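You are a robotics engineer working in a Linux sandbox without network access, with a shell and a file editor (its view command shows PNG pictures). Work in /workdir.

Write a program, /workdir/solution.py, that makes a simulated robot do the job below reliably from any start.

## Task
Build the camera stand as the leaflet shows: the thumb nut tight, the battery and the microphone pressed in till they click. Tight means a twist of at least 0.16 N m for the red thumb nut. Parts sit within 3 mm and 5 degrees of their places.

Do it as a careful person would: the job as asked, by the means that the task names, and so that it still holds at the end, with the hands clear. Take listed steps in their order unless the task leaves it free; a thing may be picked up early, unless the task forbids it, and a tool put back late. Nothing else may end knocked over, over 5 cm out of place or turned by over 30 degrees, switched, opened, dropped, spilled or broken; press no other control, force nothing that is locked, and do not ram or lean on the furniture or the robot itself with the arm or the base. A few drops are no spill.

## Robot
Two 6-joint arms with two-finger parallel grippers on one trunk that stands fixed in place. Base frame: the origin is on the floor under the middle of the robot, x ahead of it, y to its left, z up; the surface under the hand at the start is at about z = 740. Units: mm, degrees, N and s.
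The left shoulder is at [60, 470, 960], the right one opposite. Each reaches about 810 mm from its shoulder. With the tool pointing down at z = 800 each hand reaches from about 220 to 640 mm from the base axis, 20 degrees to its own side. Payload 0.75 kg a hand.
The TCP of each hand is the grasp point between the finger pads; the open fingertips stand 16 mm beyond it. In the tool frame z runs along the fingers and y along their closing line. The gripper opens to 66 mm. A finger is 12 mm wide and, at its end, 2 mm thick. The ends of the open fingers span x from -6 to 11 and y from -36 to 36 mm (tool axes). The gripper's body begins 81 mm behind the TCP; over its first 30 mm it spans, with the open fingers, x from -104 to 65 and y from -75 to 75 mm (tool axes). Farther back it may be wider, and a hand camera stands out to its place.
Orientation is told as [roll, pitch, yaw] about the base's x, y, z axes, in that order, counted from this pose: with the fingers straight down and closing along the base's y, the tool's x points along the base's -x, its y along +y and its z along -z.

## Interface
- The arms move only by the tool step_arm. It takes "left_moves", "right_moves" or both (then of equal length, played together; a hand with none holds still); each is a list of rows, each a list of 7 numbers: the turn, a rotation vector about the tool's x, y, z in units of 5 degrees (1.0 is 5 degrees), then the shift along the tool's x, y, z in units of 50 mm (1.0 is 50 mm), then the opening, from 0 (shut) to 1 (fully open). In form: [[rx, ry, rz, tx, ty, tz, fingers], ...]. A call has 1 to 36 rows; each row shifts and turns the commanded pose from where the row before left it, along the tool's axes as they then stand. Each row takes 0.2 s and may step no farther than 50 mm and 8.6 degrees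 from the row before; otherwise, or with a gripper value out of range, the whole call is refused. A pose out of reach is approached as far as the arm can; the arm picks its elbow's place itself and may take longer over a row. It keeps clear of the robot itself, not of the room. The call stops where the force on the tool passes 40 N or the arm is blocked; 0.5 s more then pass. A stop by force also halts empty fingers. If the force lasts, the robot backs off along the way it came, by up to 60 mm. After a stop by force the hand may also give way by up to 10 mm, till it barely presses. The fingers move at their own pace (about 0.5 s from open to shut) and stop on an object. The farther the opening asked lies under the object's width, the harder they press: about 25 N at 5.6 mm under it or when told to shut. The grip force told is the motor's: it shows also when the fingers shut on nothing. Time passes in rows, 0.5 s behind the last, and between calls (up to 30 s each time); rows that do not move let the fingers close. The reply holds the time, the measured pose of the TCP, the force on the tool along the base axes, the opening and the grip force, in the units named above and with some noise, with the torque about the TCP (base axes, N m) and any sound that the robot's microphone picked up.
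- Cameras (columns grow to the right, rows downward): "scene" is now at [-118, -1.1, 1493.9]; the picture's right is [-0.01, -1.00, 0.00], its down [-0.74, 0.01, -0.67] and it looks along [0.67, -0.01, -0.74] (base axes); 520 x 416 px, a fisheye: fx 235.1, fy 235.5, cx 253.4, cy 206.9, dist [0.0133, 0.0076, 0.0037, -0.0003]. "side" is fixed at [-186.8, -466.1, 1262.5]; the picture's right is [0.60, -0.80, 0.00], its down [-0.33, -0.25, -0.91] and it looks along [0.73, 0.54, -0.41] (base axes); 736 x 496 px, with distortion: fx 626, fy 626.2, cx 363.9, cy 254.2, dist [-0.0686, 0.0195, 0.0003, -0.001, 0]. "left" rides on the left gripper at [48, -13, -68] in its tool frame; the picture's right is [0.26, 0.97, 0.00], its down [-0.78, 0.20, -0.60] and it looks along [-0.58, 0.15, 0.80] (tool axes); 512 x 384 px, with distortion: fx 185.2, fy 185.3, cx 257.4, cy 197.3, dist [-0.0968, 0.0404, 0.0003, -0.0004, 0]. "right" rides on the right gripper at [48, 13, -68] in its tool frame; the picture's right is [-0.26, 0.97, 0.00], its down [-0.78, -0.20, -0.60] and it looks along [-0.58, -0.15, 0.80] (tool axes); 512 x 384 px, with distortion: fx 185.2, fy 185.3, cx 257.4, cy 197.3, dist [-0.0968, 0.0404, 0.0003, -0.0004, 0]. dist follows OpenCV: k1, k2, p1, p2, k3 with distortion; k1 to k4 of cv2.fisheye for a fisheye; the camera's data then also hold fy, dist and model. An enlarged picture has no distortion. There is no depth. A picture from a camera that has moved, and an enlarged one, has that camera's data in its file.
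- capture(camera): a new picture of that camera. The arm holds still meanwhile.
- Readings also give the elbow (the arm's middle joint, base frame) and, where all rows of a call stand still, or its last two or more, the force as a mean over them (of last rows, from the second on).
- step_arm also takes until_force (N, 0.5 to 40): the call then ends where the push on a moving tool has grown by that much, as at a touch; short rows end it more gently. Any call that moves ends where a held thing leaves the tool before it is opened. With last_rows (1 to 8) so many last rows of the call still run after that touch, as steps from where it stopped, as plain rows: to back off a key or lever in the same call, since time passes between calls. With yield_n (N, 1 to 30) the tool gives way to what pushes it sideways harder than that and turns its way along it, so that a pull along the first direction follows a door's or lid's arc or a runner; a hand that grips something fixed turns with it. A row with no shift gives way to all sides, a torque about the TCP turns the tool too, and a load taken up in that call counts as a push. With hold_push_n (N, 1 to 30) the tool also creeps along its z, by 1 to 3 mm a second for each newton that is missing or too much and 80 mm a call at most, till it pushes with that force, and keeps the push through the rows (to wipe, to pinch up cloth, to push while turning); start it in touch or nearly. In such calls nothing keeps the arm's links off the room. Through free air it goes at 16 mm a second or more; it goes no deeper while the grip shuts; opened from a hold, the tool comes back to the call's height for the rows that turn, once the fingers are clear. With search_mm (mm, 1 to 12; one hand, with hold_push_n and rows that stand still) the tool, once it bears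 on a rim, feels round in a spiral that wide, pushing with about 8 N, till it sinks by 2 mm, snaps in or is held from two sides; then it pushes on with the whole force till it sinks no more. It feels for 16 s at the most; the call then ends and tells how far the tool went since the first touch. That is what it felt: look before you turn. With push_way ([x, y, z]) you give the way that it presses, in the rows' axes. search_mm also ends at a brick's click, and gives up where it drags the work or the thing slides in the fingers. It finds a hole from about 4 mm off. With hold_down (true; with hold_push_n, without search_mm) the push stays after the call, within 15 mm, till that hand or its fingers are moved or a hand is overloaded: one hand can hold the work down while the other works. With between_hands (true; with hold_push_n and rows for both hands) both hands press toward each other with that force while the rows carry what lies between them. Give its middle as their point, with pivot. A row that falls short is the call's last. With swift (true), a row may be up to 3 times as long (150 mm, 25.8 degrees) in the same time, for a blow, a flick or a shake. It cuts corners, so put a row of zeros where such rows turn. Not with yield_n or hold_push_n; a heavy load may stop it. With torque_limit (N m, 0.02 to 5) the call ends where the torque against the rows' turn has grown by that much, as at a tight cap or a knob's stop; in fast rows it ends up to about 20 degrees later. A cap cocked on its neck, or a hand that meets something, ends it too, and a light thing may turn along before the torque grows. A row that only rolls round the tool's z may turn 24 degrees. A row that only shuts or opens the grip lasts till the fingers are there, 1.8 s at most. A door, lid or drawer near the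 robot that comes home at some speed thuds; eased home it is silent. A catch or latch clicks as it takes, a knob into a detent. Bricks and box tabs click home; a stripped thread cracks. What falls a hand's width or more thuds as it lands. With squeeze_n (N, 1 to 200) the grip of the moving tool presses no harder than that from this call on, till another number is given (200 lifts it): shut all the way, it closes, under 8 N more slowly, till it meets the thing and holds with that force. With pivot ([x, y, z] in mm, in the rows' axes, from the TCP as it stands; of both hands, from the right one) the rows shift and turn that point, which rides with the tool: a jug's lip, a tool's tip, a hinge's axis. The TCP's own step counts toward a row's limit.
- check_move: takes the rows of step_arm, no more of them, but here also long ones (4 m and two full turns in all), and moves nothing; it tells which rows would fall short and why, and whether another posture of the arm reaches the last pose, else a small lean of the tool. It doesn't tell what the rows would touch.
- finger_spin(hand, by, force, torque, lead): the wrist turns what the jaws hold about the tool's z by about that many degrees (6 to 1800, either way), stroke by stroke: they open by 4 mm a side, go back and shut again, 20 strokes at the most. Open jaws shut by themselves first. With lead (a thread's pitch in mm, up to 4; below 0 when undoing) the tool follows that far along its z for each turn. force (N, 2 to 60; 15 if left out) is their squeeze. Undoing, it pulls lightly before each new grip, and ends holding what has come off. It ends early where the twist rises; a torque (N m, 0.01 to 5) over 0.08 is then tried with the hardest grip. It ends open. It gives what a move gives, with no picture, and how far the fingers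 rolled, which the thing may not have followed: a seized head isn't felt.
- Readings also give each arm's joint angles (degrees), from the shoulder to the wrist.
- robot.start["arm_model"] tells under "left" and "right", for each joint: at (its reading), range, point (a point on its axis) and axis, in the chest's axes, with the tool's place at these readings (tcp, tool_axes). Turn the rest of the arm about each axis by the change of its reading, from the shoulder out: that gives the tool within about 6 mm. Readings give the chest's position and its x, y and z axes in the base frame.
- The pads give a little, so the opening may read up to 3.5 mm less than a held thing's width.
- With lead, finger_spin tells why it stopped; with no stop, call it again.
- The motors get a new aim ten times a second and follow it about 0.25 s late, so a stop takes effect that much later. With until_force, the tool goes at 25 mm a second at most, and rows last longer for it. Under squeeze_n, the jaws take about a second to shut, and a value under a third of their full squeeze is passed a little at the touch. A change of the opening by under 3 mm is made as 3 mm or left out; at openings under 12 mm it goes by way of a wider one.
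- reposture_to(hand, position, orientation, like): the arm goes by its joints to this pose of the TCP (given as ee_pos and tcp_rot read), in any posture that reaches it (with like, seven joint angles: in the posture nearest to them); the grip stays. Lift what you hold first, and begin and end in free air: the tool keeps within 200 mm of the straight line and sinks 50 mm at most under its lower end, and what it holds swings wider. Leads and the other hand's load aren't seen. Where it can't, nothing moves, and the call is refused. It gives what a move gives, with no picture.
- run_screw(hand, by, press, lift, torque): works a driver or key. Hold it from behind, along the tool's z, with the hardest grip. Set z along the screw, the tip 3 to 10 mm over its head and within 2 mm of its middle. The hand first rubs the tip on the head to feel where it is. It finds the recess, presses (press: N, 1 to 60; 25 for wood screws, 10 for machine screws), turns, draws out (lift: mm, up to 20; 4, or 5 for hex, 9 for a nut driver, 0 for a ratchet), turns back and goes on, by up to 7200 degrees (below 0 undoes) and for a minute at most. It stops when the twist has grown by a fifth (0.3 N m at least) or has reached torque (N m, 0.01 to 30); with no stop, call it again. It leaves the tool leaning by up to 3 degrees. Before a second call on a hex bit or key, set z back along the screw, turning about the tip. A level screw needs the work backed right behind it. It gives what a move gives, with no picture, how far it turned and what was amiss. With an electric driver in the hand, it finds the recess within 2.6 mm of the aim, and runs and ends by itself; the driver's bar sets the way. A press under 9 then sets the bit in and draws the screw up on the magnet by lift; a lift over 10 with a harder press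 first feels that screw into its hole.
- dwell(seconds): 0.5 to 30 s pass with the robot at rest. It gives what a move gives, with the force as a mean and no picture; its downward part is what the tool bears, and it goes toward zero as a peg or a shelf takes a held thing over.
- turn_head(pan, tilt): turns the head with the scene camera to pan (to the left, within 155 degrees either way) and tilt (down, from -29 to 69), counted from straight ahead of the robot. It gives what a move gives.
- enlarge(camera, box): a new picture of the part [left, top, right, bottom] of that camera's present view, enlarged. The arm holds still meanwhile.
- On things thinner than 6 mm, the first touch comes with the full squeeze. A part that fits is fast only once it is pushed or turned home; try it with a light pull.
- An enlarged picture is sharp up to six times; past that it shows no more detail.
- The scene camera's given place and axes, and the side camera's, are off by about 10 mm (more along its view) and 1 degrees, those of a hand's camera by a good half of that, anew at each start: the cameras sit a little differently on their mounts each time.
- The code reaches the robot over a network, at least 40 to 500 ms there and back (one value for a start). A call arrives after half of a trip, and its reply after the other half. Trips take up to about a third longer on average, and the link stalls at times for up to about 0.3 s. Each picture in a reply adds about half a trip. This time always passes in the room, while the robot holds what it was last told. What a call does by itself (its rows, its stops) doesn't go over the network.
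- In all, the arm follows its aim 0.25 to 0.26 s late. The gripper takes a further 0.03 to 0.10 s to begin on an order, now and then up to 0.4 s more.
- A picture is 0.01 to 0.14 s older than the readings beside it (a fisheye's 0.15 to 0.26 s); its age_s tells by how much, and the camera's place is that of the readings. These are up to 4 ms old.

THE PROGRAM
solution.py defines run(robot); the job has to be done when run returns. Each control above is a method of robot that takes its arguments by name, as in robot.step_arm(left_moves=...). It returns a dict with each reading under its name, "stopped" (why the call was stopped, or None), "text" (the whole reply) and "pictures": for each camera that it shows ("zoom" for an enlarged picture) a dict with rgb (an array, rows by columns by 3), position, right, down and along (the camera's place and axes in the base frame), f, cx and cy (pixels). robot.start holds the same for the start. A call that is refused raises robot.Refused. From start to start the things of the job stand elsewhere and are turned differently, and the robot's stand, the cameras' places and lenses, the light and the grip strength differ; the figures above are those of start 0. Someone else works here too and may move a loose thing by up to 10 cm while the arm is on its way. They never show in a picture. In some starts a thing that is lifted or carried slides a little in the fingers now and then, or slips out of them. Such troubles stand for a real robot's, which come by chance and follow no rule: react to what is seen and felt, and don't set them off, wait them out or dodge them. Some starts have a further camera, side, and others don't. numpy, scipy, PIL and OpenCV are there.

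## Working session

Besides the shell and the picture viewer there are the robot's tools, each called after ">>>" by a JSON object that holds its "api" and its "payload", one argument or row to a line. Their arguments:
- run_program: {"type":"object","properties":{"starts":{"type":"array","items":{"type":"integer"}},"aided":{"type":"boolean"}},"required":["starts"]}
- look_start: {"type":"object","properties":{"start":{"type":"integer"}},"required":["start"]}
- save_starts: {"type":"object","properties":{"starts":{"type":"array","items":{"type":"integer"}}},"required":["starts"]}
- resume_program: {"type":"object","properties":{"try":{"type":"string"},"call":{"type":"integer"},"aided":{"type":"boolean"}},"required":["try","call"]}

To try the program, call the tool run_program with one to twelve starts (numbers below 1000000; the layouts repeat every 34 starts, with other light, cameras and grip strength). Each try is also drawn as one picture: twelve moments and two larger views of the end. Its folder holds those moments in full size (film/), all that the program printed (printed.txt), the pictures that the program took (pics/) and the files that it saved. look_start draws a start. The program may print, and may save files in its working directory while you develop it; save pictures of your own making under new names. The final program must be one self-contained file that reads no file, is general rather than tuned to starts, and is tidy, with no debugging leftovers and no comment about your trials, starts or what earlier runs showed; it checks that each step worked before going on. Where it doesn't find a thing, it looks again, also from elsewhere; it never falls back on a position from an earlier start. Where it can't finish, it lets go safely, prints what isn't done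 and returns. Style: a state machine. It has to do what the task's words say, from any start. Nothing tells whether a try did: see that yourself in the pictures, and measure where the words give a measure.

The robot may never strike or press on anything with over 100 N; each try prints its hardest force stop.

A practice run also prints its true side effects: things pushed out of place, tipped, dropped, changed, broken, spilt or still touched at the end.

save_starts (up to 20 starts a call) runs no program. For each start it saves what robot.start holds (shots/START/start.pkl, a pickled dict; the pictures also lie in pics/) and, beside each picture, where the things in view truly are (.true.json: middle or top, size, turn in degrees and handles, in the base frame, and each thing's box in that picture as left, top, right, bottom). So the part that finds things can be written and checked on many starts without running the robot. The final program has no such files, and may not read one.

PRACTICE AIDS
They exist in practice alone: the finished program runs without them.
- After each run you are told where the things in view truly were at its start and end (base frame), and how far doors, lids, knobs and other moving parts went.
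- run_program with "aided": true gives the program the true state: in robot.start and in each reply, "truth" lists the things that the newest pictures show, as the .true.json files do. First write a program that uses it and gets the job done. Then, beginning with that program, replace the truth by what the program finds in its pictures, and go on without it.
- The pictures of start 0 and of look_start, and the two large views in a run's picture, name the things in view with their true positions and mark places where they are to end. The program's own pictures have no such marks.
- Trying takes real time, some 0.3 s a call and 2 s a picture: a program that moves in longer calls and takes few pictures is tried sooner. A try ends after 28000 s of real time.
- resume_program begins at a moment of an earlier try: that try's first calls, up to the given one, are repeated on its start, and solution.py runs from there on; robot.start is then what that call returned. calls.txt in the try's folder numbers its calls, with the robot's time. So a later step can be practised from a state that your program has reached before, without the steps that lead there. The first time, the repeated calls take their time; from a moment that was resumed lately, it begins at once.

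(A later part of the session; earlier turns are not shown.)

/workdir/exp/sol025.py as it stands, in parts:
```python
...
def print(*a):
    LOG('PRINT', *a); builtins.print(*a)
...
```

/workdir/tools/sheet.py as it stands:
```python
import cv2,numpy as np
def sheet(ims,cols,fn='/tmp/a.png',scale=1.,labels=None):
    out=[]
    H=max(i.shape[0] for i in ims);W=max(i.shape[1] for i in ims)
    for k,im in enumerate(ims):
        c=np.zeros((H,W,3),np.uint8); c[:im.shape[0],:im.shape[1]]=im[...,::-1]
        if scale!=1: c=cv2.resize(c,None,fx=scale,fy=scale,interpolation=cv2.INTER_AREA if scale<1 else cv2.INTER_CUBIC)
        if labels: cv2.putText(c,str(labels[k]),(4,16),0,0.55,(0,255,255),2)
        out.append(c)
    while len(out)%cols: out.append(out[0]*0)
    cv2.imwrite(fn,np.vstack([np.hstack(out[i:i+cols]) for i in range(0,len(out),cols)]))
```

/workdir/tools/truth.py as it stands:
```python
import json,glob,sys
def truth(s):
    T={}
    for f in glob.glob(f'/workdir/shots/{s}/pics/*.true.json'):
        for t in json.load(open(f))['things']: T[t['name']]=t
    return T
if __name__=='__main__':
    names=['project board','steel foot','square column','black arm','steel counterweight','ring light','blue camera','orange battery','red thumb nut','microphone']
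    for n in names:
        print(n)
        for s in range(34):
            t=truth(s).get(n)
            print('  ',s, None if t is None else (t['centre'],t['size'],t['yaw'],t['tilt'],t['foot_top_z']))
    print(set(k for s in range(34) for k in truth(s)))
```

```bash
cd /workdir && cat tools/debug.py tools/debug_cfg.py && cat tools/dev.py
```

```text
# ================= development wrapper (not part of the final program)
import time, pickle, traceback, os, builtins
np.set_printoptions(precision=2, suppress=True, linewidth=200)
_L = open('log.txt', 'w'); _J = {}; _N = [0]; _T0 = time.time()
def LOG(*a):
    j = _J.get('j'); t = _J.get('t', 0)
    builtins.print('%6.1f %4.0f' % (t, time.time() - _T0), *a, file=_L, flush=True)
def print(*a):
    LOG('PRINT', *a); builtins.print(*a)
def _overlay(v, bodies):
    im = (255 * (v.rgb / 255.) ** 0.7).astype(np.uint8)
    e = cv2.morphologyEx(v.hidden, cv2.MORPH_GRADIENT, np.ones((2, 2), np.uint8)); im[e > 0] = (0, 255, 255)
    for b in bodies:
        o = Outline(v, b, bodies, np.zeros(3), 5000)
        for u in o.uv: im[int(round(u[1])), int(round(u[0]))] = (255, 0, 255) if b.fitted else (255, 255, 0)
    return im
def _sheet(views, bodies, tag):
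    ims = [_overlay(v, bodies) for v in views]; H = max(i.shape[0] for i in ims)
    im = np.hstack([np.pad(i, ((0, H - i.shape[0]), (0, 0), (0, 0))) for i in ims])
    _N[0] += 1; os.makedirs('o', exist_ok=True); cv2.imwrite('o/%03d_%s.jpg' % (_N[0], tag), im[..., ::-1], [1, 92]); return _N[0]
def _name(b):
    for p in _J['j'].kit.values():
        if p.mesh is b.mesh: return p.name[:4]
    return 'brd' if b is BOARD else '?'
def _pose(T): return '%s t%.1f y%.0f' % (T[:3, 3].round(1), angle_between(T[:3, 2], UP), np.degrees(np.arctan2(T[1, 0], T[0, 0])))
_solve = Fit.solve
def solve(self, *s):
    r = _solve(self, *s)
    if 'hand' in self.slots:
        n = _sheet(self.views, self.bodies, 'fit')
        LOG('  fit#%d' % n, ' '.join('%s%s' % (k, self.x[v].round(1)) for k, v in self.slots.items() if np.abs(self.x[v]).max() > .15),
            ' '.join('%s %.2f/%.0f' % (_name(b), *self.matched(b)) for b in self.bodies if self.matched(b)[1]))
    return r
Fit.solve = solve
_weigh = weigh; _IN = [0]
def weigh(part, pose, views, others, *a, **k):
    r = _weigh(part, pose, views, others, *a, **k)
    if not _IN[0]:
        n = _sheet(views, [Body(part.mesh, r[1])] + others, 'weigh') if views[0].nodes == ('hand',) else 0
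        LOG('  weigh#%d' % n, part.name, '%.2f' % r[0], _pose(r[1]), 'moved %.1f %.1f' % gap(pose, part.nearest_twin(r[1], pose)))
    return r
_find = find
def find(part, views, others, *a, **k):
    _IN[0] = 1; r = _find(part, views, others, *a, **k); _IN[0] = 0
    LOG('  find', part.name, '%.2f' % r[0], None if r[1] is None else _pose(r[1])); return r
_call = Rig.call
def call(self, control, **k):
    r = _call(self, control, **k)
    extra = [l for l in r['text'].split('\n') if not l.startswith(('left', 'right', 'time_s', 'chest', 'head', 'stops so far'))]
    if extra or r['stopped']: LOG('    !', control, r['stopped'] or extra)
    for a in self.arms:
        if np.linalg.norm(a.force) > 24: LOG('    force', a.name[0], a.force, 'tips at', apply(a.pose, (3.5, 0, 16)).round(1))
    _J['n'] = _J.get('n', 0) + 1; _J['t'] = r['time_s']
    return r
Rig.call = call
_settle = Arm.settle
def settle(self, goal, point=PINCH, slack=1.0):
    n = _J.get('n', 0); e0 = self.error(goal, point); _settle(self, goal, point, slack)
    if slack < 2 or _J['n'] - n > 4: LOG('  settle', self.name[0], 'from', e0.round(1), 'to', self.error(goal, point).round(1), 'calls', _J['n'] - n)
Arm.settle = settle
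def _trace(name):
    f = getattr(Job, name)
    def g(self, *a, **k):
        arm = self.move.arm; c = arm.command; rows = []
        target = a[0] if a and np.shape(a[0]) == (4, 4) else self.move.target
        def command(*b, **kk):
            c(*b, **kk)
            if self.grip is not None:
                D = inv(target) @ arm.pose @ self.grip; rows.append((target[:3, :3] @ D[:3, 3], target[:3, :3] @ log_rot(D[:3, :3]), arm.force, arm.torque, arm.width))
        arm.command = command
        try: return f(self, *a, **k)
        finally:
            del arm.command
            if rows:
                LOG('    ' + name, 'z', ' '.join('%.1f' % r[0][2] for r in rows), '| Fz', ' '.join('%.0f' % r[2][2] for r in rows[-9:]))
                r = rows[-1]; LOG('      end', r[0].round(1), r[1].round(1), 'F', r[2], 'M', r[3], 'w', r[4])
    setattr(Job, name, g)
for _n in TRACE: _trace(_n)
_look = Job.look_at_held
def look_at_held(self, *a, **k):
    r = _look(self, *a, **k); p = self.part; held = self.move.arm.pose @ self.grip
    LOG('  held: off', twist_between(r, held, r[:3, 3]).round(1), 'target moved', twist_between(self.move.target, r, r[:3, 3]).round(1), 'grip', twist_between(inv(self.move.grasp), self.grip, PINCH).round(1), 'w', self.move.arm.width); return r
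Job.look_at_held = look_at_held
_las = Job.look_at_seat
def look_at_seat(self, arm):
    r = _las(self, arm); LOG('  at seat: off', twist_between(np.eye(4), r, np.array(self.part.anchor)).round(1), 'to turn %.0f' % self.to_turn); return r
Job.look_at_seat = look_at_seat
_stroke = Job.stroke
def stroke(self, grasp, *a, **k):
    arm = self.move.arm; c = arm.command; rows = []; begin = self.part.pose; t0 = self.to_turn
    def command(*b, **kk):
        c(*b, **kk); D = inv(begin) @ arm.pose @ inv(grasp); rows.append((-np.degrees(np.arctan2(D[1, 0], D[0, 0])) % 360, arm.torque[2], *(begin[:3, :3] @ D[:3, 3])))
    arm.command = command
    try: return _stroke(self, grasp, *a, **k)
    finally:
        del arm.command; R = np.array(rows).reshape(-1, 5)
        if len(R): LOG('    stroke %.0f>%.0f' % (t0, self.to_turn), 'xyz', R[:, 2:].min(0).round(1), R[:, 2:].max(0).round(1), 'w', arm.width, 'Mz', ' '.join('%.0f' % (100 * r[1]) for r in R[-24:]), 'at', R[-5:, 0].round(1) if R[-1, 1] > .25 else '')
Job.stroke = stroke
class _Stop(Exception): pass
def _save(j, name):
    if name in ('plan', 'fit', 'screw', 'press', 'search', 'take_nut', 'start_thread'):
        os.makedirs('s', exist_ok=True)
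        st = dict(state=name, part=j.part.name, to_turn=j.to_turn, kit={n: (p.pose, p.seated, p.threaded) for n, p in j.kit.items()}, grip=j.grip, base=j.rig.base, scene={k: v for k, v in j.rig.scene.items() if k != 'rgb'},
                  move=j.move and (j.arms.index(j.move.arm), j.move.grasp, j.move.width, j.move.target, j.move.final), lens={n: {**p, 'rgb': p['rgb'][:, :, :0]} for n, p in j.rig.lens.items()},
                  arms=[{k: v for k, v in a.__dict__.items() if k not in ('rig', 'linkage', 'calibration', 'command')} for a in j.arms], cal=[(a.calibration.base, a.calibration.errors, a.calibration.doubt) for a in j.arms])
        pickle.dump(st, open('s/%04d_%s_%s.pkl' % (_J['all'], name, j.part.name[:4]), 'wb'))
class _Count:
    def __init__(self, robot): self.r = robot; _J['all'] = 0
    def __getattr__(self, n):
        v = getattr(self.r, n)
        if n in ('start', 'Refused'): return v
        def g(*a, **k): _J['all'] += 1; return v(*a, **k)
        return g
def _resume(robot):
    import base64
    st = pickle.loads(base64.b64decode(RESUME))
    robot.r.start = dict(robot.r.start); robot.r.start['pictures'] = st['lens']
    j = _J['j'] = Job(robot); j.rig.base, j.rig.scene, j.grip, j.part = st['base'], st['scene'], st['grip'], j.kit[st['part']]
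    for n, v in st['kit'].items(): j.kit[n].pose, j.kit[n].seated, j.kit[n].threaded = (*v, False)[:3]
    j.to_turn = st.get('to_turn', 2160 - st.get('turned', 0.0))
    for a, d, c in zip(j.arms, st['arms'], st['cal']): a.__dict__.update(d); a.calibration.base, a.calibration.errors, a.calibration.doubt = c
    if st['move']: j.move = Move(j.arms[st['move'][0]], *st['move'][1:])
    j.start = getattr(j, st['state']); return j
def _state(name):
    f = getattr(Job, name)
    def g(self):
        if name == 'plan' and (STOP_AT == self.part.name or self.tries[self.part.name] > MAX_TRIES): raise _Stop()
        _save(self, name); LOG('==', name, self.part.name if self.part else '', 'call', _J.get('n')); r = f(self)
        if name in ('plan', 'take_nut') and self.move:
            m = self.move; A, B = self.part.pose @ m.grasp, m.target @ m.grasp
            LOG('  move', m.arm.name, 'w', m.width, 'final' if m.final else 'RELAY ' + _pose(m.target), 'tilts %.0f %.0f' % (angle_between(A[:3, 2], -UP), angle_between(B[:3, 2], -UP)), m.arm.joints(A).round(), m.arm.joints(B).round())
        if name == 'calibrate':
            for a in self.arms: LOG('  mount', twist_between(np.eye(4), a.mount_error, a.camera[:3, 3]), 'errors', a.calibration.errors.round(1))
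        return r
    setattr(Job, name, g)
for _n in STATES: _state(_n)
_tv = Job.table_views
def table_views(self, *a):
    v = _tv(self, *a); _J['views'] = v[0]; return v
Job.table_views = table_views
_sv = Job.survey
def survey(self):
    r = _sv(self); LOG('  survey#%d' % _sheet(_J['views'], list(self.bodies().values()), 'survey')); return r
Job.survey = survey
def run(robot):
    robot = _Count(robot); j = _J['j'] = _resume(robot) if RESUME else Job(robot)
    try: j.run()
    except _Stop: pass
    except Exception: LOG(traceback.format_exc()); builtins.print(traceback.format_exc()[-700:])
    LOG('END', {p.name: _pose(p.pose) for p in j.kit.values() if p.pose is not None}, 'base', inv(j.rig.base)[:3, 3])
    builtins.print('seated', [p.name[:4] for p in j.kit.values() if p.seated], 'tries', list(j.tries.values()), 'real %.0f' % (time.time() - _T0))
TRACE = ('lower', 'wiggle', 'press')
STATES = ('start', 'calibrate', 'survey', 'search', 'plan', 'reach', 'grasp', 'carry', 'lay', 'fit', 'sink', 'press', 'start_thread', 'take_nut', 'screw', 'release', 'recover')
import sys,glob,pickle,json,time,os
sys.path.insert(0,'/workdir/tools')
from sheet import sheet
from truth import truth
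for _f in sorted(glob.glob('/workdir/src/*.py')): exec(compile(open(_f).read(),_f,'exec'))
np.set_printoptions(precision=2,suppress=True,linewidth=170)
def told(p):
    R=np.c_[p['right'],p['down'],p['along']]; U,_,V=np.linalg.svd(R); return frame(U@V,p['position'])
def pinhole(p):
    if 'dist' not in p: return p
    K=np.array([[p['f'],0,p['cx']-.5],[0,p['fy'],p['cy']-.5],[0,0,1]]); N=K.copy(); N[0,0]=N[1,1]=175
    h,w=p['rgb'].shape[:2]
    m=cv2.initUndistortRectifyMap(K,np.array(p['dist']),None,N,(w,h),cv2.CV_32FC1)
    q=dict(p); q['rgb']=cv2.remap(p['rgb'],*m,cv2.INTER_CUBIC); q['f']=175; q.pop('dist'); return q
def overlay(v,bodies,gamma=0.6,scale=1,col=(255,0,255),crop=None):
    im=(255*(v.rgb/255.)**gamma).astype(np.uint8)
    e=cv2.morphologyEx(v.hidden,cv2.MORPH_GRADIENT,np.ones((2,2),np.uint8)); im[e>0]=(0,255,255)
    if scale!=1: im=cv2.resize(im,None,fx=scale,fy=scale,interpolation=cv2.INTER_CUBIC)
    for b in bodies:
        o=Outline(v,b,bodies,np.zeros(3),5000)
        for u in (o.uv+.5)*scale-.5:
            im[int(round(u[1])),int(round(u[0]))]=col
    return im
def plot(panels,W=1400,H=170,out='/tmp/a.png'):
    ims=[]
    for series in panels:
        im=np.full((H,W,3),255,np.uint8); lo=min(np.min(s) for s in series); hi=max(np.max(s) for s in series)+1e-6
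        Y=lambda v:H-8-(v-lo)/(hi-lo)*(H-16)
        cv2.line(im,(0,int(Y(0))),(W,int(Y(0))),(200,200,200)); cv2.line(im,(0,H-1),(W,H-1),(0,0,0))
        for s,c in zip(series,((220,0,0),(0,0,220),(0,150,0),(0,0,0),(200,0,200))):
            p=np.c_[np.linspace(50,W-5,len(s)),Y(np.array(s))].astype(np.int32); cv2.polylines(im,[p],False,c,1,cv2.LINE_AA)
        cv2.putText(im,'%.2f'%hi,(0,14),0,.45,(0,0,0)); cv2.putText(im,'%.2f'%lo,(0,H-6),0,.45,(0,0,0)); ims.append(im)
    cv2.imwrite(out,np.vstack(ims))
```

```bash
cd /workdir && cat exp/tstroke.py && ls exp shots | head -120 && ls runs/025_start0 runs/025_start0/s
```

```text
exec(open('/workdir/tools/dev.py').read())
kit={p.name:p for p in make_kit()}
kit['battery'].pose=kit['battery'].seat; kit['column'].pose=kit['column'].seat; kit['arm'].pose=kit['column'].pose@kit['arm'].seat
relief=Relief([kit[n] for n in('battery','column','arm')]); nut=kit['thumb nut']; nut.pose=kit['column'].pose@nut.seat@shift(z=4); G=Grasps.of(nut)
class A:
    def __init__(s,side,base): s.side=side; s.linkage=Linkage(side); s.calibration=Calibration(s.linkage); s.calibration.base=base
for bx,by in itertools.product((423,473,523,573),(-40,60,160)):
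    arms=[A(s,inv(shift(bx,by,740))) for s in(-1,1)]; t=time.time()
    m=plan_strokes(nut,G,arms,relief,np.zeros((2,len(G.poses)))); span=longest_stroke(m.arm,nut.pose,m.grasp,relief)[0]
    print(bx,by,m.arm.side,'tilt %.0f'%angle_between(m.grasp[:3,2],-UP),'camup %.1f'%m.grasp[2,0],span,m.arm.calibration.joints(m.target@m.grasp).round(),m.arm.calibration.joints(m.target@frame(rot_z(-span))@m.grasp).round(),'%.1fs'%(time.time()-t))
exp:
an11.py
an12.py
an4.py
an4b.py
an5.py
an5b.py
an6.py
an6b.py
an9.py
ba1.pkl
base.py
cam.py
e1.py
e10.py
e11.py
e12.py
e13.py
e14.py
e2.py
e3.py
e4.py
e5.py
e6.py
e7.py
e8.py
e9.py
nutfit.py
screw1.py
screw2.py
sol025.py
tcase.py
tfind.py
tstroke.py

shots:
0
1
10
11
12
13
14
15
16
17
18
19
2
20
21
22
23
24
25
26
27
28
29
3
30
31
32
33
4
5
6
7
8
9
runs/025_start0:
calls.txt
film
film.png
log.txt
o
pics
printed.txt
s
solution.py

runs/025_start0/s:
0036_plan_batt.pkl
0050_fit_batt.pkl
0073_press_batt.pkl
0087_plan_colu.pkl
0100_fit_colu.pkl
0144_plan_arm.pkl
0159_fit_arm.pkl
0193_plan_thum.pkl
0196_plan_thum.pkl
0199_plan_thum.pkl
0202_plan_thum.pkl
```

```bash
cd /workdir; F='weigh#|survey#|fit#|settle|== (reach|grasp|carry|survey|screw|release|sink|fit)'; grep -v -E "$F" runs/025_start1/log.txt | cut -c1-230
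```

```text
   0.0    1 == start  call None
  17.6   16 == calibrate  call 5
  90.3   60   mount [-8.92 -0.09  7.49  0.34 -0.48  0.02] errors [  0.2  -0.7   0.9   1.    0.3  -2.    0.    0.3  -0.2  -0.    0.6   0.  -17.2   7.    1.7  -0.7  -0.3  -0.1  -0.1   0.1  -0.1  -0.    0.    0. ]
  90.3   60   mount [-0.03  3.87 -4.24 -0.3  -0.18  0.62] errors [ 1.5 -0.3  0.2 -2.6  0.9 -3.4  0.   0.1 -0.  -0.   0.2  0.  -9.3 -1.6  2.2  0.1 -0.3  0.9 -0.   0.   0.   0.   0.  -0. ]
  90.3   65   find ring light 0.84 [ 107.8 -345.1   10. ] t0.9 y3
  90.3   83   find arm 0.79 [-51.9 234.5   9.3] t0.2 y0
  90.3   85   find camera 0.45 [129.5  51.6   9.1] t1.0 y113
  90.3   91   find battery 0.77 [ -0.5 445.3   1.3] t4.2 y-64
  90.3   92   find thumb nut 0.83 [-178.4 -366.8    0.2] t1.5 y-2
  90.3  111   find microphone 0.67 [-133.7 -299.3   19.5] t88.1 y152
  90.3  119   find counterweight 0.85 [-167.3 -432.7    0.1] t0.5 y0
  90.3  119 == plan battery call 16
  90.3  119   move left w 26 final tilts 4 0 [ -9.  37.  94.  -6.  48. 113.] [29. 47. 70. -1. 63. 31.]
 154.6  160   held: off [-5.5  0.1 30.5  0.3 -0.7 -1.2] target moved [-0.2 -0.7  0.   0.  -0.   0.1] grip [ 2.7  0.3 -0.3 -0.9 -3.1  0.9] w 25.1
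 161.1  166   held: off [-0.3 -0.  13.  -0.5 -0.   0.1] target moved [-0.1  0.2 -0.1 -0.   0.   0. ] grip [ 2.9  0.4 -0.3 -0.1 -3.   0.8] w 25.1
 174.2  180     ! step_arm ['heard: snap']
 175.4  180     lower z 11.3 9.1 8.4 6.8 5.9 4.4 2.8 2.4 2.0 1.0 | Fz 1 2 2 1 2 2 4 10 12
 175.4  180       end [-0.1 -0.1  1. ] [-0.5 -0.2 -0.1] F [-7.8  3.5 12.3] M [ 0.5   0.25 -0.03] w 25.2
 175.4  180 == press battery call 36
 178.0  184     press z 1.0 1.0 | Fz 13 12
 178.0  184       end [-0.1 -0.1  1. ] [-0.4 -0.3 -0.1] F [-5.2  2.4 12.3] M [ 0.37 -0.04  0.02] w 25.1
 184.2  192   at seat: off [ 0.1 -0.1  1.9 -1.3 -0.1  0. ] to turn 2160
 197.4  202 == plan column call 43
 197.4  202   move left w 20 final tilts 8 8 [-0. 37. 70. -1. 66.  3.] [36. 42. 59. -6. 73. 40.]
 232.1  228   held: off [-1.4 -3.  57.8  0.1 -0.3  0.2] target moved [-0.3 -0.7 -0.  -0.   0.  -0. ] grip [-0.  -0.   1.4  0.3 -0.6 -0.1] w 19.5
 240.0  236   held: off [ 0.6 -0.3 35.1  0.  -0.2 -0.4] target moved [ 0.   0.2 -0.   0.  -0.  -0. ] grip [ 0.4  0.3  1.1  0.2 -0.7 -0.1] w 19.5
 273.1  268     lower z 34.2 33.5 32.0 31.0 28.9 26.4 22.9 21.7 18.3 15.4 13.7 10.0 8.2 6.0 3.2 1.0 0.9 0.9 0.8 | Fz 2 -0 1 1 0 2 6 11 12
 273.1  268       end [ 2.5 -1.   0.8] [-0.3 -0.8  0.1] F [ 0.5 -0.5 12.5] M [0.34 0.32 0.09] w 19.5
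 279.3  277   at seat: off [-0.5  0.   1.4  0.1 -0.8  0.3] to turn 2160
 293.4  288 == plan arm call 82
 293.4  288   move left w 30 final tilts 7 8 [ 18.  31. 106.  -6.  37.  25.] [ 33.  42.  52.   5.  82. -55.]
 326.9  312   held: off [-1.8 -1.  47.   0.1 -0.2 -0.5] target moved [ 0.9 -0.5 -0.1  0.1  0.2  0. ] grip [ 0.9 -0.1  0.9 -0.1  0.3  0.2] w 29.3
 333.2  318   held: off [ 0.1 -0.5 25.7  0.1 -0.2  0.5] target moved [ 0.3  0.2 -0.2 -0.1  0.1 -0.2] grip [ 1.3 -0.2  1.   0.1  0.4  0.1] w 29.3
 355.3  339     lower z 24.9 21.8 18.4 16.8 15.3 14.9 14.0 11.7 7.2 6.1 1.0 0.9 0.8 0.9 | Fz 1 -1 0 -0 2 1 6 9 13
 355.3  339       end [ 0.1 -1.   0.9] [-0.1 -0.6  0. ] F [ 4.6 -2.7 12.6] M [ 0.41  0.32 -0.03] w 29.3
 361.6  347   at seat: off [-0.  -0.4 -1.3  0.2  1.1  0. ] to turn 2160
 375.2  356   find foot 0.43 [-9.7 -2.4 11.1] t0.5 y-0
 375.2  358 == plan thumb nut call 112
 375.2  358   move right w 30 RELAY [-120. -120.    9.] t0.0 y135 tilts 1 0 [ 36.  26. 118.   3.  38.  -1.] [  52.   59.   50.    4.   71. -122.]
 415.6  388   held: off [-2.1  1.5 37.3 -0.2  1.  -0.9] target moved [0. 0. 0. 0. 0. 0.] grip [-2.   0.6 -0.4 -0.2  0.2  0.8] w 28.6
 415.6  388 == lay thumb nut call 120
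 427.2  399     lower z 1.3 1.3 1.3 1.3 1.3 1.2 | Fz 2 5 8 7 8 11
 427.2  399       end [0.2 0.5 1.2] [ 0.1 -0.2  0. ] F [-2.1 -2.5 11.2] M [-0.29  0.19 -0.02] w 28.6
 447.1  416   find foot 0.43 [-9.6 -2.5 11. ] t0.5 y-0
 447.1  419   find battery 0.21 [ -40.3 -481.    14.4] t93.5 y42
 447.1  421 == plan thumb nut call 132
 447.1  421   move left w 30 final tilts 15 15 [ 58.  55.  59. -14.  56.  52.] [ 38.  35.  62. -11.  72.  43.]
 493.3  449   held: off [-0.6  2.6 37.2 -0.7  0.4 -0.1] target moved [ 0.1 -2.9  0.4  0.9  0.  -0. ] grip [-1.1 -0.1 -1.2  0.1  0.2  0.1] w 28.8
 499.9  457   held: off [ 0.1 -0.1 12.4 -0.   0.5 -0.1] target moved [-0.1  0.1 -0.2 -0.  -0.1 -0. ] grip [-0.9  0.1 -0.9  0.3  0.5  0.1] w 28.8
 518.7  474     lower z 14.0 11.7 10.4 7.8 7.8 7.6 7.5 7.6 7.5 | Fz 2 1 1 -4 -1 3 5 7 11
 518.7  474       end [ 1.7 -0.1  7.5] [-0.2  0.  -0.1] F [ 3.3 -2.7 11.1] M [0.19 0.28 0.07] w 28.8
 518.7  474 == start_thread thumb nut call 154
 525.3  483     stroke 2160>2070 xyz [-1.   0.7 -0.1] [-0.1  0.9  0. ] w 28.8 Mz 4 6 10 at 
 531.5  487 == take_nut thumb nut call 160
 544.6  492   move left w 30 final tilts 8 8 [ 37.  48.  36.  -9.  97. 100.] [ 37.  48.  36.  -9.  97. 100.]
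 544.6  496   at seat: off [-0.3 -0.   8.2  0.5  0.3  0. ] to turn 2070
 570.2  521     stroke 2070>1880 xyz [-1.2  0.  -1.4] [ 0.2  0.8 -0.7] w 28.6 Mz 4 7 2 4 6 3 10 at 
 599.2  551     stroke 1880>1690 xyz [-0.7 -0.  -1. ] [1.4 2.6 0.1] w 28.4 Mz 11 3 6 5 7 4 8 at 
 611.9  562   at seat: off [ 0.6  0.   7.   0.1 -0.5  0. ] to turn 1690
 633.6  583     stroke 1690>1505 xyz [-0.7 -0.3  0.7] [0.7 1.9 1.5] w 28.6 Mz 7 1 4 6 6 12 9 at 
 663.9  607     stroke 1505>1315 xyz [-2.1  1.  -1.3] [ 0.4  3.  -0.5] w 28.6 Mz 7 0 6 7 3 6 3 at 
 676.5  617   at seat: off [ 0.2  0.3  5.3 -0.1 -0.7 -0. ] to turn 1315
 698.2  638     stroke 1315>1125 xyz [-1.7  1.7 -0.4] [0.5 2.6 0.3] w 28.8 Mz 2 3 6 4 7 6 5 at 
 728.3  666     stroke 1125>935 xyz [-1.9  1.9 -1.5] [ 0.5  3.2 -0.6] w 28.7 Mz 7 9 4 8 3 4 5 at 
 740.6  677   at seat: off [ 0.4  0.2  4.2 -0.1 -0.8  0. ] to turn 935
 762.9  699     stroke 935>745 xyz [-0.9  0.7 -0.4] [0.4 1.6 0.6] w 28.6 Mz 12 6 6 3 4 3 2 at 
 795.0  727     stroke 745>555 xyz [-0.8  0.7  0.9] [0.5 1.6 1.7] w 28.6 Mz 10 7 4 5 5 11 7 at 
 807.6  738   at seat: off [ 0.6  0.2  3.1 -0.5 -0.4  0. ] to turn 555
 830.6  760     stroke 555>365 xyz [-2.   1.8 -2.1] [ 0.3  3.7 -1.4] w 28.6 Mz 8 7 5 2 1 10 10 at 
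 863.7  788     stroke 365>170 xyz [-1.4  1.  -0.5] [0.5 1.9 0.5] w 28.8 Mz 7 3 6 8 3 6 8 at 
 876.5  799   at seat: off [ 0.4  0.1  1.4 -0.2 -0.6  0. ] to turn 170
1011.2  950     stroke 170>-11 xyz [-3.3  2.3  0.1] [-0.7  3.9  1.3] w 28.6 Mz 15 13 18 24 21 21 19 23 20 21 26 27 27 27 28 26 29 27 30 25 30 31 31 34 at [176.4 177.2 177.7 178.3 179. ]
1018.5  959   at seat: off [-0.  -0.   0.5  0.7 -0.8 -0. ] to turn -11
1033.0  970   find foot 0.44 [-10.   -2.3  11.1] t0.5 y-0
1033.0  972 == plan counterweight call 411
1033.0  972   move right w 38 RELAY [-120. -120.    9.] t0.0 y-180 tilts 7 8 [ 28.  23. 123.  -7.  38. 131.] [ 51.  54.  59.   8.  61. -36.]
1079.3  998   held: off [-1.1 -2.6 36.8 -0.4  0.2 -0.1] target moved [0. 0. 0. 0. 0. 0.] grip [ 1.5  0.8 -1.2  0.6 -0.1  0.1] w 37.2
1079.3  998 == lay counterweight call 420
1093.3 1010     lower z 0.6 0.6 0.5 -0.0 -0.0 -0.1 -0.0 | Fz 5 3 3 5 6 7 9
1093.3 1010       end [ 1.2  2.2 -0. ] [ 0.5 -0.6  0.1] F [ 0.2 -2.2  8.9] M [-0.21  0.31  0.08] w 37.2
1113.0 1024   find foot 0.44 [-10.   -2.3  11.1] t0.5 y-0
1113.0 1027   find battery 0.21 [ -40.1 -481.1   14.4] t93.3 y43
1113.0 1028 == plan counterweight call 434
1113.0 1028   move left w 38 final tilts 15 15 [ 58.  55.  59. -14.  56.  52.] [ 24.  32.  70.  13.  73. -66.]
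1166.7 1062   held: off [ 0.8  4.6 51.6 -0.6 -0.1  0.1] target moved [ 1.  -2.4  2.   1.4  0.3 -0. ] grip [ 0.5 -0.1 -0.5 -0.2  0.8  0.3] w 37.2
1177.1 1071   held: off [-0.1 -1.  33.2  0.   0.6  0.3] target moved [ 0.1  0.2 -0.   0.1 -0.2 -0. ] grip [ 0.5  0.1 -0.3 -0.3  0.7  0.2] w 37.2
1204.8 1098     lower z 32.7 29.9 29.8 29.5 27.1 26.8 25.4 22.2 20.2 17.8 15.2 13.8 9.8 8.0 6.2 3.1 0.6 -0.3 -1.1 -2.0 -2.2 | Fz -0 -1 1 1 -0 4 3 9 12
1204.8 1098       end [ 2.9  2.2 -2.2] [-0.5 -0.2  0.3] F [ 3.   0.4 12.4] M [ 0.17  0.4  -0.1 ] w 37.2
1211.8 1108   at seat: off [-0.8 -0.2  0.2  0.1 -0.7  0. ] to turn -11
1224.1 1117   find foot 0.44 [-9.6 -2.2 10.6] t0.3 y-0
1224.1 1120   find battery 0.22 [  31.4 -479.3   12.4] t77.3 y-18
1224.1 1121 == plan ring light call 475
1224.1 1121   move right w 18.4 final tilts 38 38 [ 33.  56.  64. -39.  37.  74.] [ 48.  46.  52.  20.  48. -24.]
1268.3 1147   held: off [ 3.3  0.1 29.7  0.9 -0.2 -0.6] target moved [-2.2  0.8  2.7 -1.   0.2 -0. ] grip [-1.  -0.9  0.4  0.7  0.3 -0.2] w 18.1
1274.7 1154   held: off [-0.3  0.8 13.6  1.   0.9 -0.1] target moved [-0.4 -0.4  1.2 -0.6 -1.1  0. ] grip [-1.4 -0.8  0.   0.6 -0.1  0.1] w 18.1
1300.1 1175     lower z 10.2 8.8 4.6 -0.7 -1.4 -1.7 -2.0 -2.2 | Fz 1 1 2 -1 2 3 4 4
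1300.1 1175       end [ 1.1  0.8 -2.2] [0.9 0.3 0.4] F [2.2 0.6 4.3] M [ 0.05 -0.01  0.02] w 18.1
1306.2 1186   at seat: off [ 0.4  0.7 -0.5 -0.5 -0.8  0. ] to turn -11
1323.5 1198   find foot 0.32 [-9.5 -2.2 10.4] t0.2 y-0
1323.5 1202   find battery 0.22 [ -40.7 -481.4   14.9] t93.6 y-136
1323.5 1203 == plan camera call 507
1323.5 1203 PRINT Setback: no hand can bring the camera to its place.
1323.5 1203 == recover camera call 507
1323.5 1213   find foot 0.33 [-9.4 -2.1 10.3] t0.1 y-0
1323.5 1219   find battery 0.22 [ -40.  -481.2   14.4] t93.5 y43
1323.5 1220 == plan camera call 507
1323.5 1222 PRINT Setback: no hand can bring the camera to its place.
1323.5 1222 == recover camera call 507
1323.5 1232   find foot 0.32 [-9.5 -2.2 10.5] t0.2 y-0
1323.5 1235   find battery 0.27 [ -53.6 -467.5   18.2] t89.9 y147
1323.5 1236 == plan camera call 507
1323.5 1237 PRINT Setback: no hand can bring the camera to its place.
1323.5 1237 == recover camera call 507
1323.5 1245   find foot 0.32 [-9.5 -2.2 10.5] t0.2 y-0
1323.5 1248   find battery 0.22 [ -40.1 -481.3   14.3] t93.2 y-138
1323.5 1249 == plan camera call 507
1323.5 1249 PRINT Setback: no hand can bring the camera to its place.
1323.5 1249 == recover camera call 507
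1323.5 1257   find foot 0.32 [-9.3 -2.2 10.2] t0.1 y-0
1323.5 1261   find battery 0.22 [ -40.4 -481.2   14.4] t93.1 y41
1323.5 1262 END {'foot': '[0. 0. 0.] t0.0 y0', 'battery': '[ -5.  106.9  19. ] t0.0 y-180', 'column': '[-5.  44.8 19. ] t0.0 y0', 'arm': '[ -5.   44.8 159. ] t0.0 y-90', 'thumb nut': '[ -5.   44.8 181.4] t0.0 y-121', 'counterweigh
```

```bash
cd /workdir && F='weigh#|survey#|fit#|settle|== (reach|grasp|carry|survey|screw|release|sink|fit)'; grep -v -E "$F" runs/025_start9/log.txt | cut -c1-200 | grep -E "stroke|PRINT|move|at seat|!" | tail -70; cat tools/truth.py; python3 -c "
import sys; sys.path.insert(0,'tools')
from truth import truth
for k,v in truth(0).items(): print(k,v)"
```

```text
  90.5  122   move left w 26 final tilts 23 0 [ 56.  28. 116. -44.  35.  18.] [30. 47. 70. -3. 63. 27.]
 152.7  160   held: off [ 1.5 -0.2 33.6 -0.7 -0.1  0.3] target moved [-0.3 -0.5  0.   0.  -0.   0.1] grip [ 0.3  0.2  0.4  0.8 -0.3 -0. ] w 25.1
 159.4  167   held: off [-0.7  0.3 14.6  0.2  0.  -0.2] target moved [ 0.  -0.  -0.2 -0.1  0.  -0. ] grip [ 0.4  0.4  0.3  0.8 -0.3 -0. ] w 25.1
 188.1  194     ! step_arm ['heard: snap']
 197.1  203   at seat: off [-0.5  0.1  2.3  0.7 -0.2  0.1] to turn 2160
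 210.3  214   move left w 20 final tilts 8 8 [ 1. 37. 71. -2. 64. -3.] [37. 41. 61. -7. 71. 35.]
 253.8  244   held: off [-0.5 -0.4 61.3  0.1 -0.6  0.2] target moved [-0.2 -0.3 -0.  -0.   0.   0. ] grip [-0.4  0.6 -1.7 -0.  -1.1 -0.4] w 19.3
 268.9  257   held: off [-0.1 -0.5 36.8 -0.2  0.  -0.2] target moved [ 0.3 -0.1  0.   0.  -0.  -0. ] grip [-0.2  0.2 -1.7  0.1 -1.2 -0.1] w 19.3
 312.8  302   at seat: off [-0.5 -0.   1.3 -0.  -0.6  0.5] to turn 2160
 327.9  313   move left w 30 final tilts 7 8 [ 19.  31. 106.  -7.  36.  20.] [ 33.  42.  54.   4.  80. -61.]
 364.2  339   held: off [ 1.5  1.8 47.8  0.7 -0.6  0.1] target moved [ 0.9 -0.3 -0.   0.1  0.2  0.1] grip [-0.6 -0.2 -0.1 -0.5  0.4  0.1] w 29.2
 370.7  345   held: off [ 0.4  0.5 23.5 -0.   0.1 -0.2] target moved [ 0.5  0.2 -0.  -0.   0.2  0.3] grip [-0.3 -0.   0.1 -0.3  0.3  0.1] w 29.2
 400.5  375   at seat: off [-0.4 -0.1 -1.1  0.   0.9 -0.3] to turn 2160
 414.2  390   move left w 30 final tilts 15 15 [ 57.  49.  72. -12.  46.  28.] [ 39.  34.  64. -12.  70.  38.]
 456.3  421   held: off [-1.5  1.9 34.8 -1.1  0.2  0.3] target moved [ 0.4 -2.7  0.5  0.9  0.1 -0. ] grip [ 0.3  0.   1.2  0.1  0.2 -0. ] w 28.3
 464.8  430   held: off [-0.1  0.2 14.3  0.5  0.1 -0. ] target moved [ 0.1  0.4 -0.2 -0.1 -0.  -0. ] grip [ 0.3  0.4  0.7 -0.   0.4 -0. ] w 28.3
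 493.0  461     stroke 2160>2070 xyz [0.1 0.4 0.1] [0.5 0.6 0.4] w 28.6 Mz 7 5 6 at 
 517.4  474   move left w 30 final tilts 0 0 [ 36.  45.  43.  -2.  92. 167.] [ 36.  45.  43.  -2.  92. 167.]
 517.4  477   at seat: off [-0.2  0.5  7.7 -0.4  0.5  0. ] to turn 2070
 549.1  514     stroke 2070>1740 xyz [-0.9 -0.7  1.3] [1.  0.7 3. ] w 28.6 Mz 5 8 4 0 5 1 1 5 4 5 4 at 
 597.7  558     stroke 1740>1410 xyz [-1.2 -0.5  0.1] [0.5 0.9 1.6] w 28.6 Mz 7 6 1 1 6 5 6 6 6 6 2 at 
 618.0  572   at seat: off [-0.2  0.2  5.4  0.2  1.  -0. ] to turn 1410
 652.9  605     stroke 1410>1075 xyz [-1.   0.5 -1.1] [1.2 1.9 0.3] w 28.9 Mz 8 4 5 2 4 1 4 5 3 3 7 9 at 
 700.5  643     stroke 1075>740 xyz [-0.9  0.7  0.1] [0.8 1.7 1.8] w 28.6 Mz 7 6 2 1 5 1 1 2 4 3 3 3 at 
 720.7  656   at seat: off [0.  0.1 3.1 0.1 0.8 0. ] to turn 740
 755.6  695     stroke 740>405 xyz [-1.6 -0.  -0.5] [0.7 1.2 1.2] w 28.6 Mz 2 4 4 8 8 1 5 3 5 11 3 5 at 
 847.3  789     stroke 405>70 xyz [-2.4  1.4 -0.7] [0.9 2.6 1.3] w 28.6 Mz 7 7 2 4 3 3 4 4 3 4 3 1 5 7 5 6 1 5 4 2 4 3 5 5 at 
 867.6  804   at seat: off [-0.1  0.1  0.8  0.6  1.  -0. ] to turn 70
 941.9  876     stroke 70>2 xyz [-1.4  0.8 -0.9] [-0.1  2.   0.4] w 28.6 Mz 8 13 11 14 14 19 19 18 17 23 22 21 22 28 23 24 22 25 29 28 29 28 28 31 at [63.7 64.5 65.1 65.7 66.2]
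 948.7  885   at seat: off [-0.2  0.   1.  -0.3 -0.8 -0. ] to turn 2
 962.7  896   move right w 38 RELAY [-120. -120.    9.] t0.0 y-165 tilts 7 8 [ 17.  44.  81.   9.  56. 117.] [ 52.  55.  56.   6.  63. -39.]
1007.3  921   held: off [ 0.9 -2.  31.3  2.   0.3 -0.1] target moved [0. 0. 0. 0. 0. 0.] grip [ 3.2  0.3  3.4  0.2 -2.4  0.2] w 37.4
1040.8  953   move left w 38 final tilts 15 15 [ 59.  55.  60. -15.  55.  47.] [ 25.  31.  71.  12.  71. -72.]
1096.6  988   held: off [-3.4  5.  50.   0.4  0.2 -0.3] target moved [ 1.3 -2.3  1.5  1.3  0.1  0. ] grip [-0.2 -0.5  0.3 -0.2  1.6  0.1] w 37.2
1112.1 1001   held: off [ 0.5 -0.1 33.1 -0.1  0.2 -0.2] target moved [-0.2  0.1  0.4  0.1 -0.2 -0. ] grip [-0.2 -0.6  0.2 -0.1  1.6  0. ] w 37.2
1152.5 1034   at seat: off [-0.5 -0.1  0.9 -0.4 -0.6 -0. ] to turn 2
1165.4 1046   move right w 18.4 final tilts 38 38 [ 33.  49.  79.  44.  23. -61.] [ 49.  46.  52.  17.  48. -27.]
1183.5 1055 PRINT Setback: the ring light is not where it was.
1203.2 1070   move right w 18.4 RELAY [ -80. -320.    9.] t0.0 y-180 tilts 0 0 [33. 56. 56.  0. 68. 36.] [  40.   43.   82.   -0.   56. -138.]
1253.8 1104   held: off [ 2.1 -0.8 34.7 -1.7 -2.7 -0.4] target moved [0. 0. 0. 0. 0. 0.] grip [ 0.1  0.5  3.3 -1.5  2.7  0.1] w 17.8
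1288.9 1141   move right w 18.4 final tilts 38 38 [ 47.  56.  64. -37.  76. 123.] [ 49.  46.  51.  17.  48. -27.]
1342.9 1180   held: off [ 1.5 -0.3 30.6  0.   2.3 -0.6] target moved [-1.3  0.5  1.1 -0.1 -2.5  0. ] grip [-0.4 -0.9 -0.9  0.7 -0.2 -0.1] w 18.0
1350.5 1189   held: off [-1.7 -0.9  9.4  2.4 -1.4  0.3] target moved [ 0.1  0.4  3.4 -1.7  1.2 -0.1] grip [-1.  -0.5 -1.3  0.5 -0.9 -0.3] w 18.0
1388.7 1224   at seat: off [-0.5 -0.  -0.1  0.5  0.6  0. ] to turn 2
1405.8 1237   move right w 42 final tilts 51 52 [  32.   37.  110. -131.   23.  149.] [ 38.  55.  40.  48.  58. -68.]
1462.5 1279   held: off [ 0.5 -3.1 32.7  0.   0.5  1. ] target moved [ 0.9 -1.   0.8 -0.1 -0.6 -0.4] grip [ 0.6  1.1 -1.3 -0.6 -0.1 -0.9] w 41.5
1469.9 1288   held: off [ 0.5 -0.4 14.6 -3.4 -0.3 -2.4] target moved [-0.4  0.1 -0.4  0.   0.5  0.2] grip [ 1.3 -0.1  0.3  1.2  3.2  0.5] w 41.5
1494.0 1318   at seat: off [-0.3  0.1  0.1 -0.2 -0.5  0.1] to turn 2
1510.4 1331 PRINT Setback: no hand can bring the microphone to its place.
1510.4 1340 PRINT Setback: no hand can bring the microphone to its place.
1510.4 1351 PRINT Setback: no hand can bring the microphone to its place.
1510.4 1361 PRINT Setback: no hand can bring the microphone to its place.
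import json,glob,sys
def truth(s):
    T={}
    for f in glob.glob(f'/workdir/shots/{s}/pics/*.true.json'):
        for t in json.load(open(f))['things']: T[t['name']]=t
    return T
if __name__=='__main__':
    names=['project board','steel foot','square column','black arm','steel counterweight','ring light','blue camera','orange battery','red thumb nut','microphone']
    for n in names:
        print(n)
        for s in range(34):
            t=truth(s).get(n)
            print('  ',s, None if t is None else (t['centre'],t['size'],t['yaw'],t['tilt'],t['foot_top_z']))
    print(set(k for s in range(34) for k in truth(s)))
square column {'name': 'square column', 'centre': [598.0, 372.0, 836.0], 'size': [20.0, 20.0, 174.0], 'yaw': -90.0, 'tilt': 0, 'foot_top_z': [749.0, 923.0], 'box': [308, 248, 330, 301]}
black arm {'name': 'black arm', 'centre': [521.0, 245.0, 767.0], 'size': [257.0, 138.0, 37.0], 'yaw': 0.0, 'tilt': 0, 'foot_top_z': [749.0, 786.0], 'box': [250, 175, 304, 252]}
steel counterweight {'name': 'steel counterweight', 'centre': [411.0, -259.0, 761.0], 'size': [38.0, 38.0, 24.0], 'yaw': -30.0, 'tilt': 0, 'foot_top_z': [749.0, 773.0], 'box': [43, 118, 78, 141]}
ring light {'name': 'ring light', 'centre': [562.0, -237.0, 758.0], 'size': [128.0, 128.0, 18.0], 'yaw': -85.0, 'tilt': 0, 'foot_top_z': [749.0, 767.0]}
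blue camera {'name': 'blue camera', 'centre': [339.0, 10.0, 761.0], 'size': [60.0, 42.0, 43.0], 'yaw': 144.0, 'tilt': 0, 'foot_top_z': [740.0, 783.0], 'box': [178, 108, 219, 148]}
orange battery {'name': 'orange battery', 'centre': [427.0, 361.0, 762.0], 'size': [26.0, 56.0, 26.0], 'yaw': -17.0, 'tilt': 0, 'foot_top_z': [749.0, 775.0]}
red thumb nut {'name': 'red thumb nut', 'centre': [703.0, -186.0, 747.0], 'size': [30.0, 30.0, 15.0], 'yaw': 23.0, 'tilt': 0, 'foot_top_z': [740.0, 755.0]}
microphone {'name': 'microphone', 'centre': [612.0, -89.0, 761.0], 'size': [24.0, 24.0, 60.0], 'yaw': 179.0, 'tilt': 90, 'foot_top_z': [749.0, 773.0]}
steel foot {'name': 'steel foot', 'centre': [518.0, 13.0, 771.0], 'size': [255.0, 136.0, 44.0], 'yaw': -90.0, 'tilt': 0, 'foot_top_z': [749.0, 793.0], 'box': [165, 172, 250, 229]}
project board {'name': 'project board', 'centre': [523.0, 10.0, 759.0], 'size': [790.0, 300.0, 39.0], 'yaw': -90.0, 'tilt': 0, 'foot_top_z': [740.0, 779.0], 'box': [-47, 75, 360, 261]}
```

```bash
cd /workdir && cat exp/tfind.py; ls runs | tr '\n' ' '; python3 tools/truth.py | grep -A35 -E "^(project board)" | cut -c1-60 | tr '\n' ';'
```

```text
exec(open('/workdir/tools/dev.py').read())
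NAME={'battery':'orange battery','column':'square column','arm':'black arm','thumb nut':'red thumb nut','counterweight':'steel counterweight','ring light':'ring light','camera':'blue camera','microphone':'microphone'}
def load(s):
    L=pickle.load(open(glob.glob(f'runs/01[02]_start{s}/log.pkl')[0],'rb'))
    w=View(L[0]['pic'],told(L[0]['pic'])); ok=find_board(w); fix=w.pose@inv(told(L[0]['pic']))
    V=[View(l['pic'],fix@told(l['pic']),('scene',)) for l in L[1:]]
    f=Fit(V,[BOARD],{'scene':spread(4,.4)},np.zeros(3),count=600).solve('scene')
    return V,f,ok
if __name__=='__main__':
  ims=[]
  for s in map(int,sys.argv[1:]):
    t0=time.time(); V,f,ok=load(s); TR=truth(s); B=np.array(TR['project board']['centre'])*[1,1,0]+[0,0,740]
    out=f'{s:2d} {f.matched()[0]:.2f} |'; kit={p.name:p for p in make_kit()}; others=[BOARD]
    for n in ('column','ring light','arm','camera','battery','thumb nut','microphone','counterweight'):
        p=kit[n]
        if p.name=='column': q,T=weigh(p,shift(*COLUMN_HOLDER,MAT),V,others,spread(1,1.5))
        else: q,T=find(p,[v.looking_for(p,others) for v in V],others)
        t=TR[NAME[p.name]]
        if T is None: out+=f' {p.name[:3]} NONE |'; continue
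        c=apply(T,(p.corners.min(0)+p.corners.max(0))/2); e=np.linalg.norm(c+B-t['centre']); tilt=angle_between(T[:3,2],UP)
        out+=f' {p.name[:3]} {q:.2f} e{e:.0f}{"!!" if e>10 else ""}'+(f' t{tilt:.0f}/{t["tilt"]}' if abs(tilt-t['tilt'])>5 else '')
        if q>.3: others.append(Body(p.mesh,T,fitted=False))
    print(out,f'{time.time()-t0:.0f}s',flush=True)
    ims+=[overlay(v,others,gamma=.8) for v in V]
  sheet(ims[:12],6,scale=.6)
003_start0 004_start0 005_start0 006_start3 007_start0 007_start4 008_start0 009_start1 009_start7 010_start0 010_start1 010_start10 010_start11 010_start2 010_start3 010_start4 010_start5 010_start6 010_start7 010_start8 010_start9 011_start0 012_start12 012_start13 012_start14 012_start16 012_start17 012_start18 012_start20 012_start22 012_start23 012_start24 012_start26 012_start27 013_start0 014_start0 015_start0 016_start0 017_start0 018_start0 019_start1 019_start6 019_start9 020_start1 020_start6 021_start0 021_start1 021_start6 021_start9 022_start1 022_start6 023_start1 023_start6 024_start1 025_start0 025_start1 025_start6 025_start9 project board;   0 ([523.0, 10.0, 759.0], [790.0, 300.0, 39.0], -90.0, 0, ;   1 ([523.0, 110.0, 759.0], [790.0, 300.0, 39.0], -90.0, 0,;   2 ([473.0, 10.0, 759.0], [790.0, 300.0, 39.0], -90.0, 0, ;   3 ([473.0, 110.0, 759.0], [790.0, 300.0, 39.0], -90.0, 0,;   4 ([473.0, 10.0, 759.0], [790.0, 300.0, 39.0], -90.0, 0, ;   5 ([473.0, 160.0, 759.0], [790.0, 300.0, 39.0], -90.0, 0,;   6 ([523.0, -40.0, 759.0], [790.0, 300.0, 39.0], -90.0, 0,;   7 ([523.0, 10.0, 759.0], [790.0, 300.0, 39.0], -90.0, 0, ;   8 ([473.0, 110.0, 759.0], [790.0, 300.0, 39.0], -90.0, 0,;   9 ([523.0, 110.0, 759.0], [790.0, 300.0, 39.0], -90.0, 0,;   10 ([473.0, 60.0, 759.0], [790.0, 300.0, 39.0], -90.0, 0,;   11 ([473.0, 110.0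, 759.0], [790.0, 300.0, 39.0], -90.0, 0;   12 ([473.0, 110.0, 759.0], [790.0, 300.0, 39.0], -90.0, 0;   13 ([473.0, 60.0, 759.0], [790.0, 300.0, 39.0], -90.0, 0,;   14 ([523.0, 10.0, 759.0], [790.0, 300.0, 39.0], -90.0, 0,;   15 ([523.0, 60.0, 759.0], [790.0, 300.0, 39.0], -90.0, 0,;   16 ([523.0, 60.0, 759.0], [790.0, 300.0, 39.0], -90.0, 0,;   17 ([523.0, 60.0, 759.0], [790.0, 300.0, 39.0], -90.0, 0,;   18 ([523.0, 10.0, 759.0], [790.0, 300.0, 39.0], -90.0, 0,;   19 ([473.0, -40.0, 759.0], [790.0, 300.0, 39.0], -90.0, 0;   20 ([523.0, 160.0, 759.0], [790.0, 300.0, 39.0], -90.0, 0;   21 ([473.0, -40.0, 759.0], [790.0, 300.0, 39.0], -90.0, 0;   22 ([473.0, 60.0, 759.0], [790.0, 300.0, 39.0], -90.0, 0,;   23 ([523.0, 60.0, 759.0], [790.0, 300.0, 39.0], -90.0, 0,;   24 ([473.0, -40.0, 759.0], [790.0, 300.0, 39.0], -90.0, 0;   25 ([473.0, 110.0, 759.0], [790.0, 300.0, 39.0], -90.0, 0;   26 ([473.0, 160.0, 759.0], [790.0, 300.0, 39.0], -90.0, 0;   27 ([473.0, 110.0, 759.0], [790.0, 300.0, 39.0], -90.0, 0;   28 ([473.0, 160.0, 759.0], [790.0, 300.0, 39.0], -90.0, 0;   29 ([473.0, 60.0, 759.0], [790.0, 300.0, 39.0], -90.0, 0,;   30 ([473.0, 110.0, 759.0], [790.0, 300.0, 39.0], -90.0, 0;   31 ([423.0, 10.0, 759.0], [790.0, 300.0, 39.0], -90.0, 0,;   32 ([473.0, 60.0, 759.0], [790.0, 300.0, 39.0], -90.0, 0,;   33 ([573.0, 110.0, 759.0], [790.0, 300.0, 39.0], -90.0, 0;steel foot;
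```

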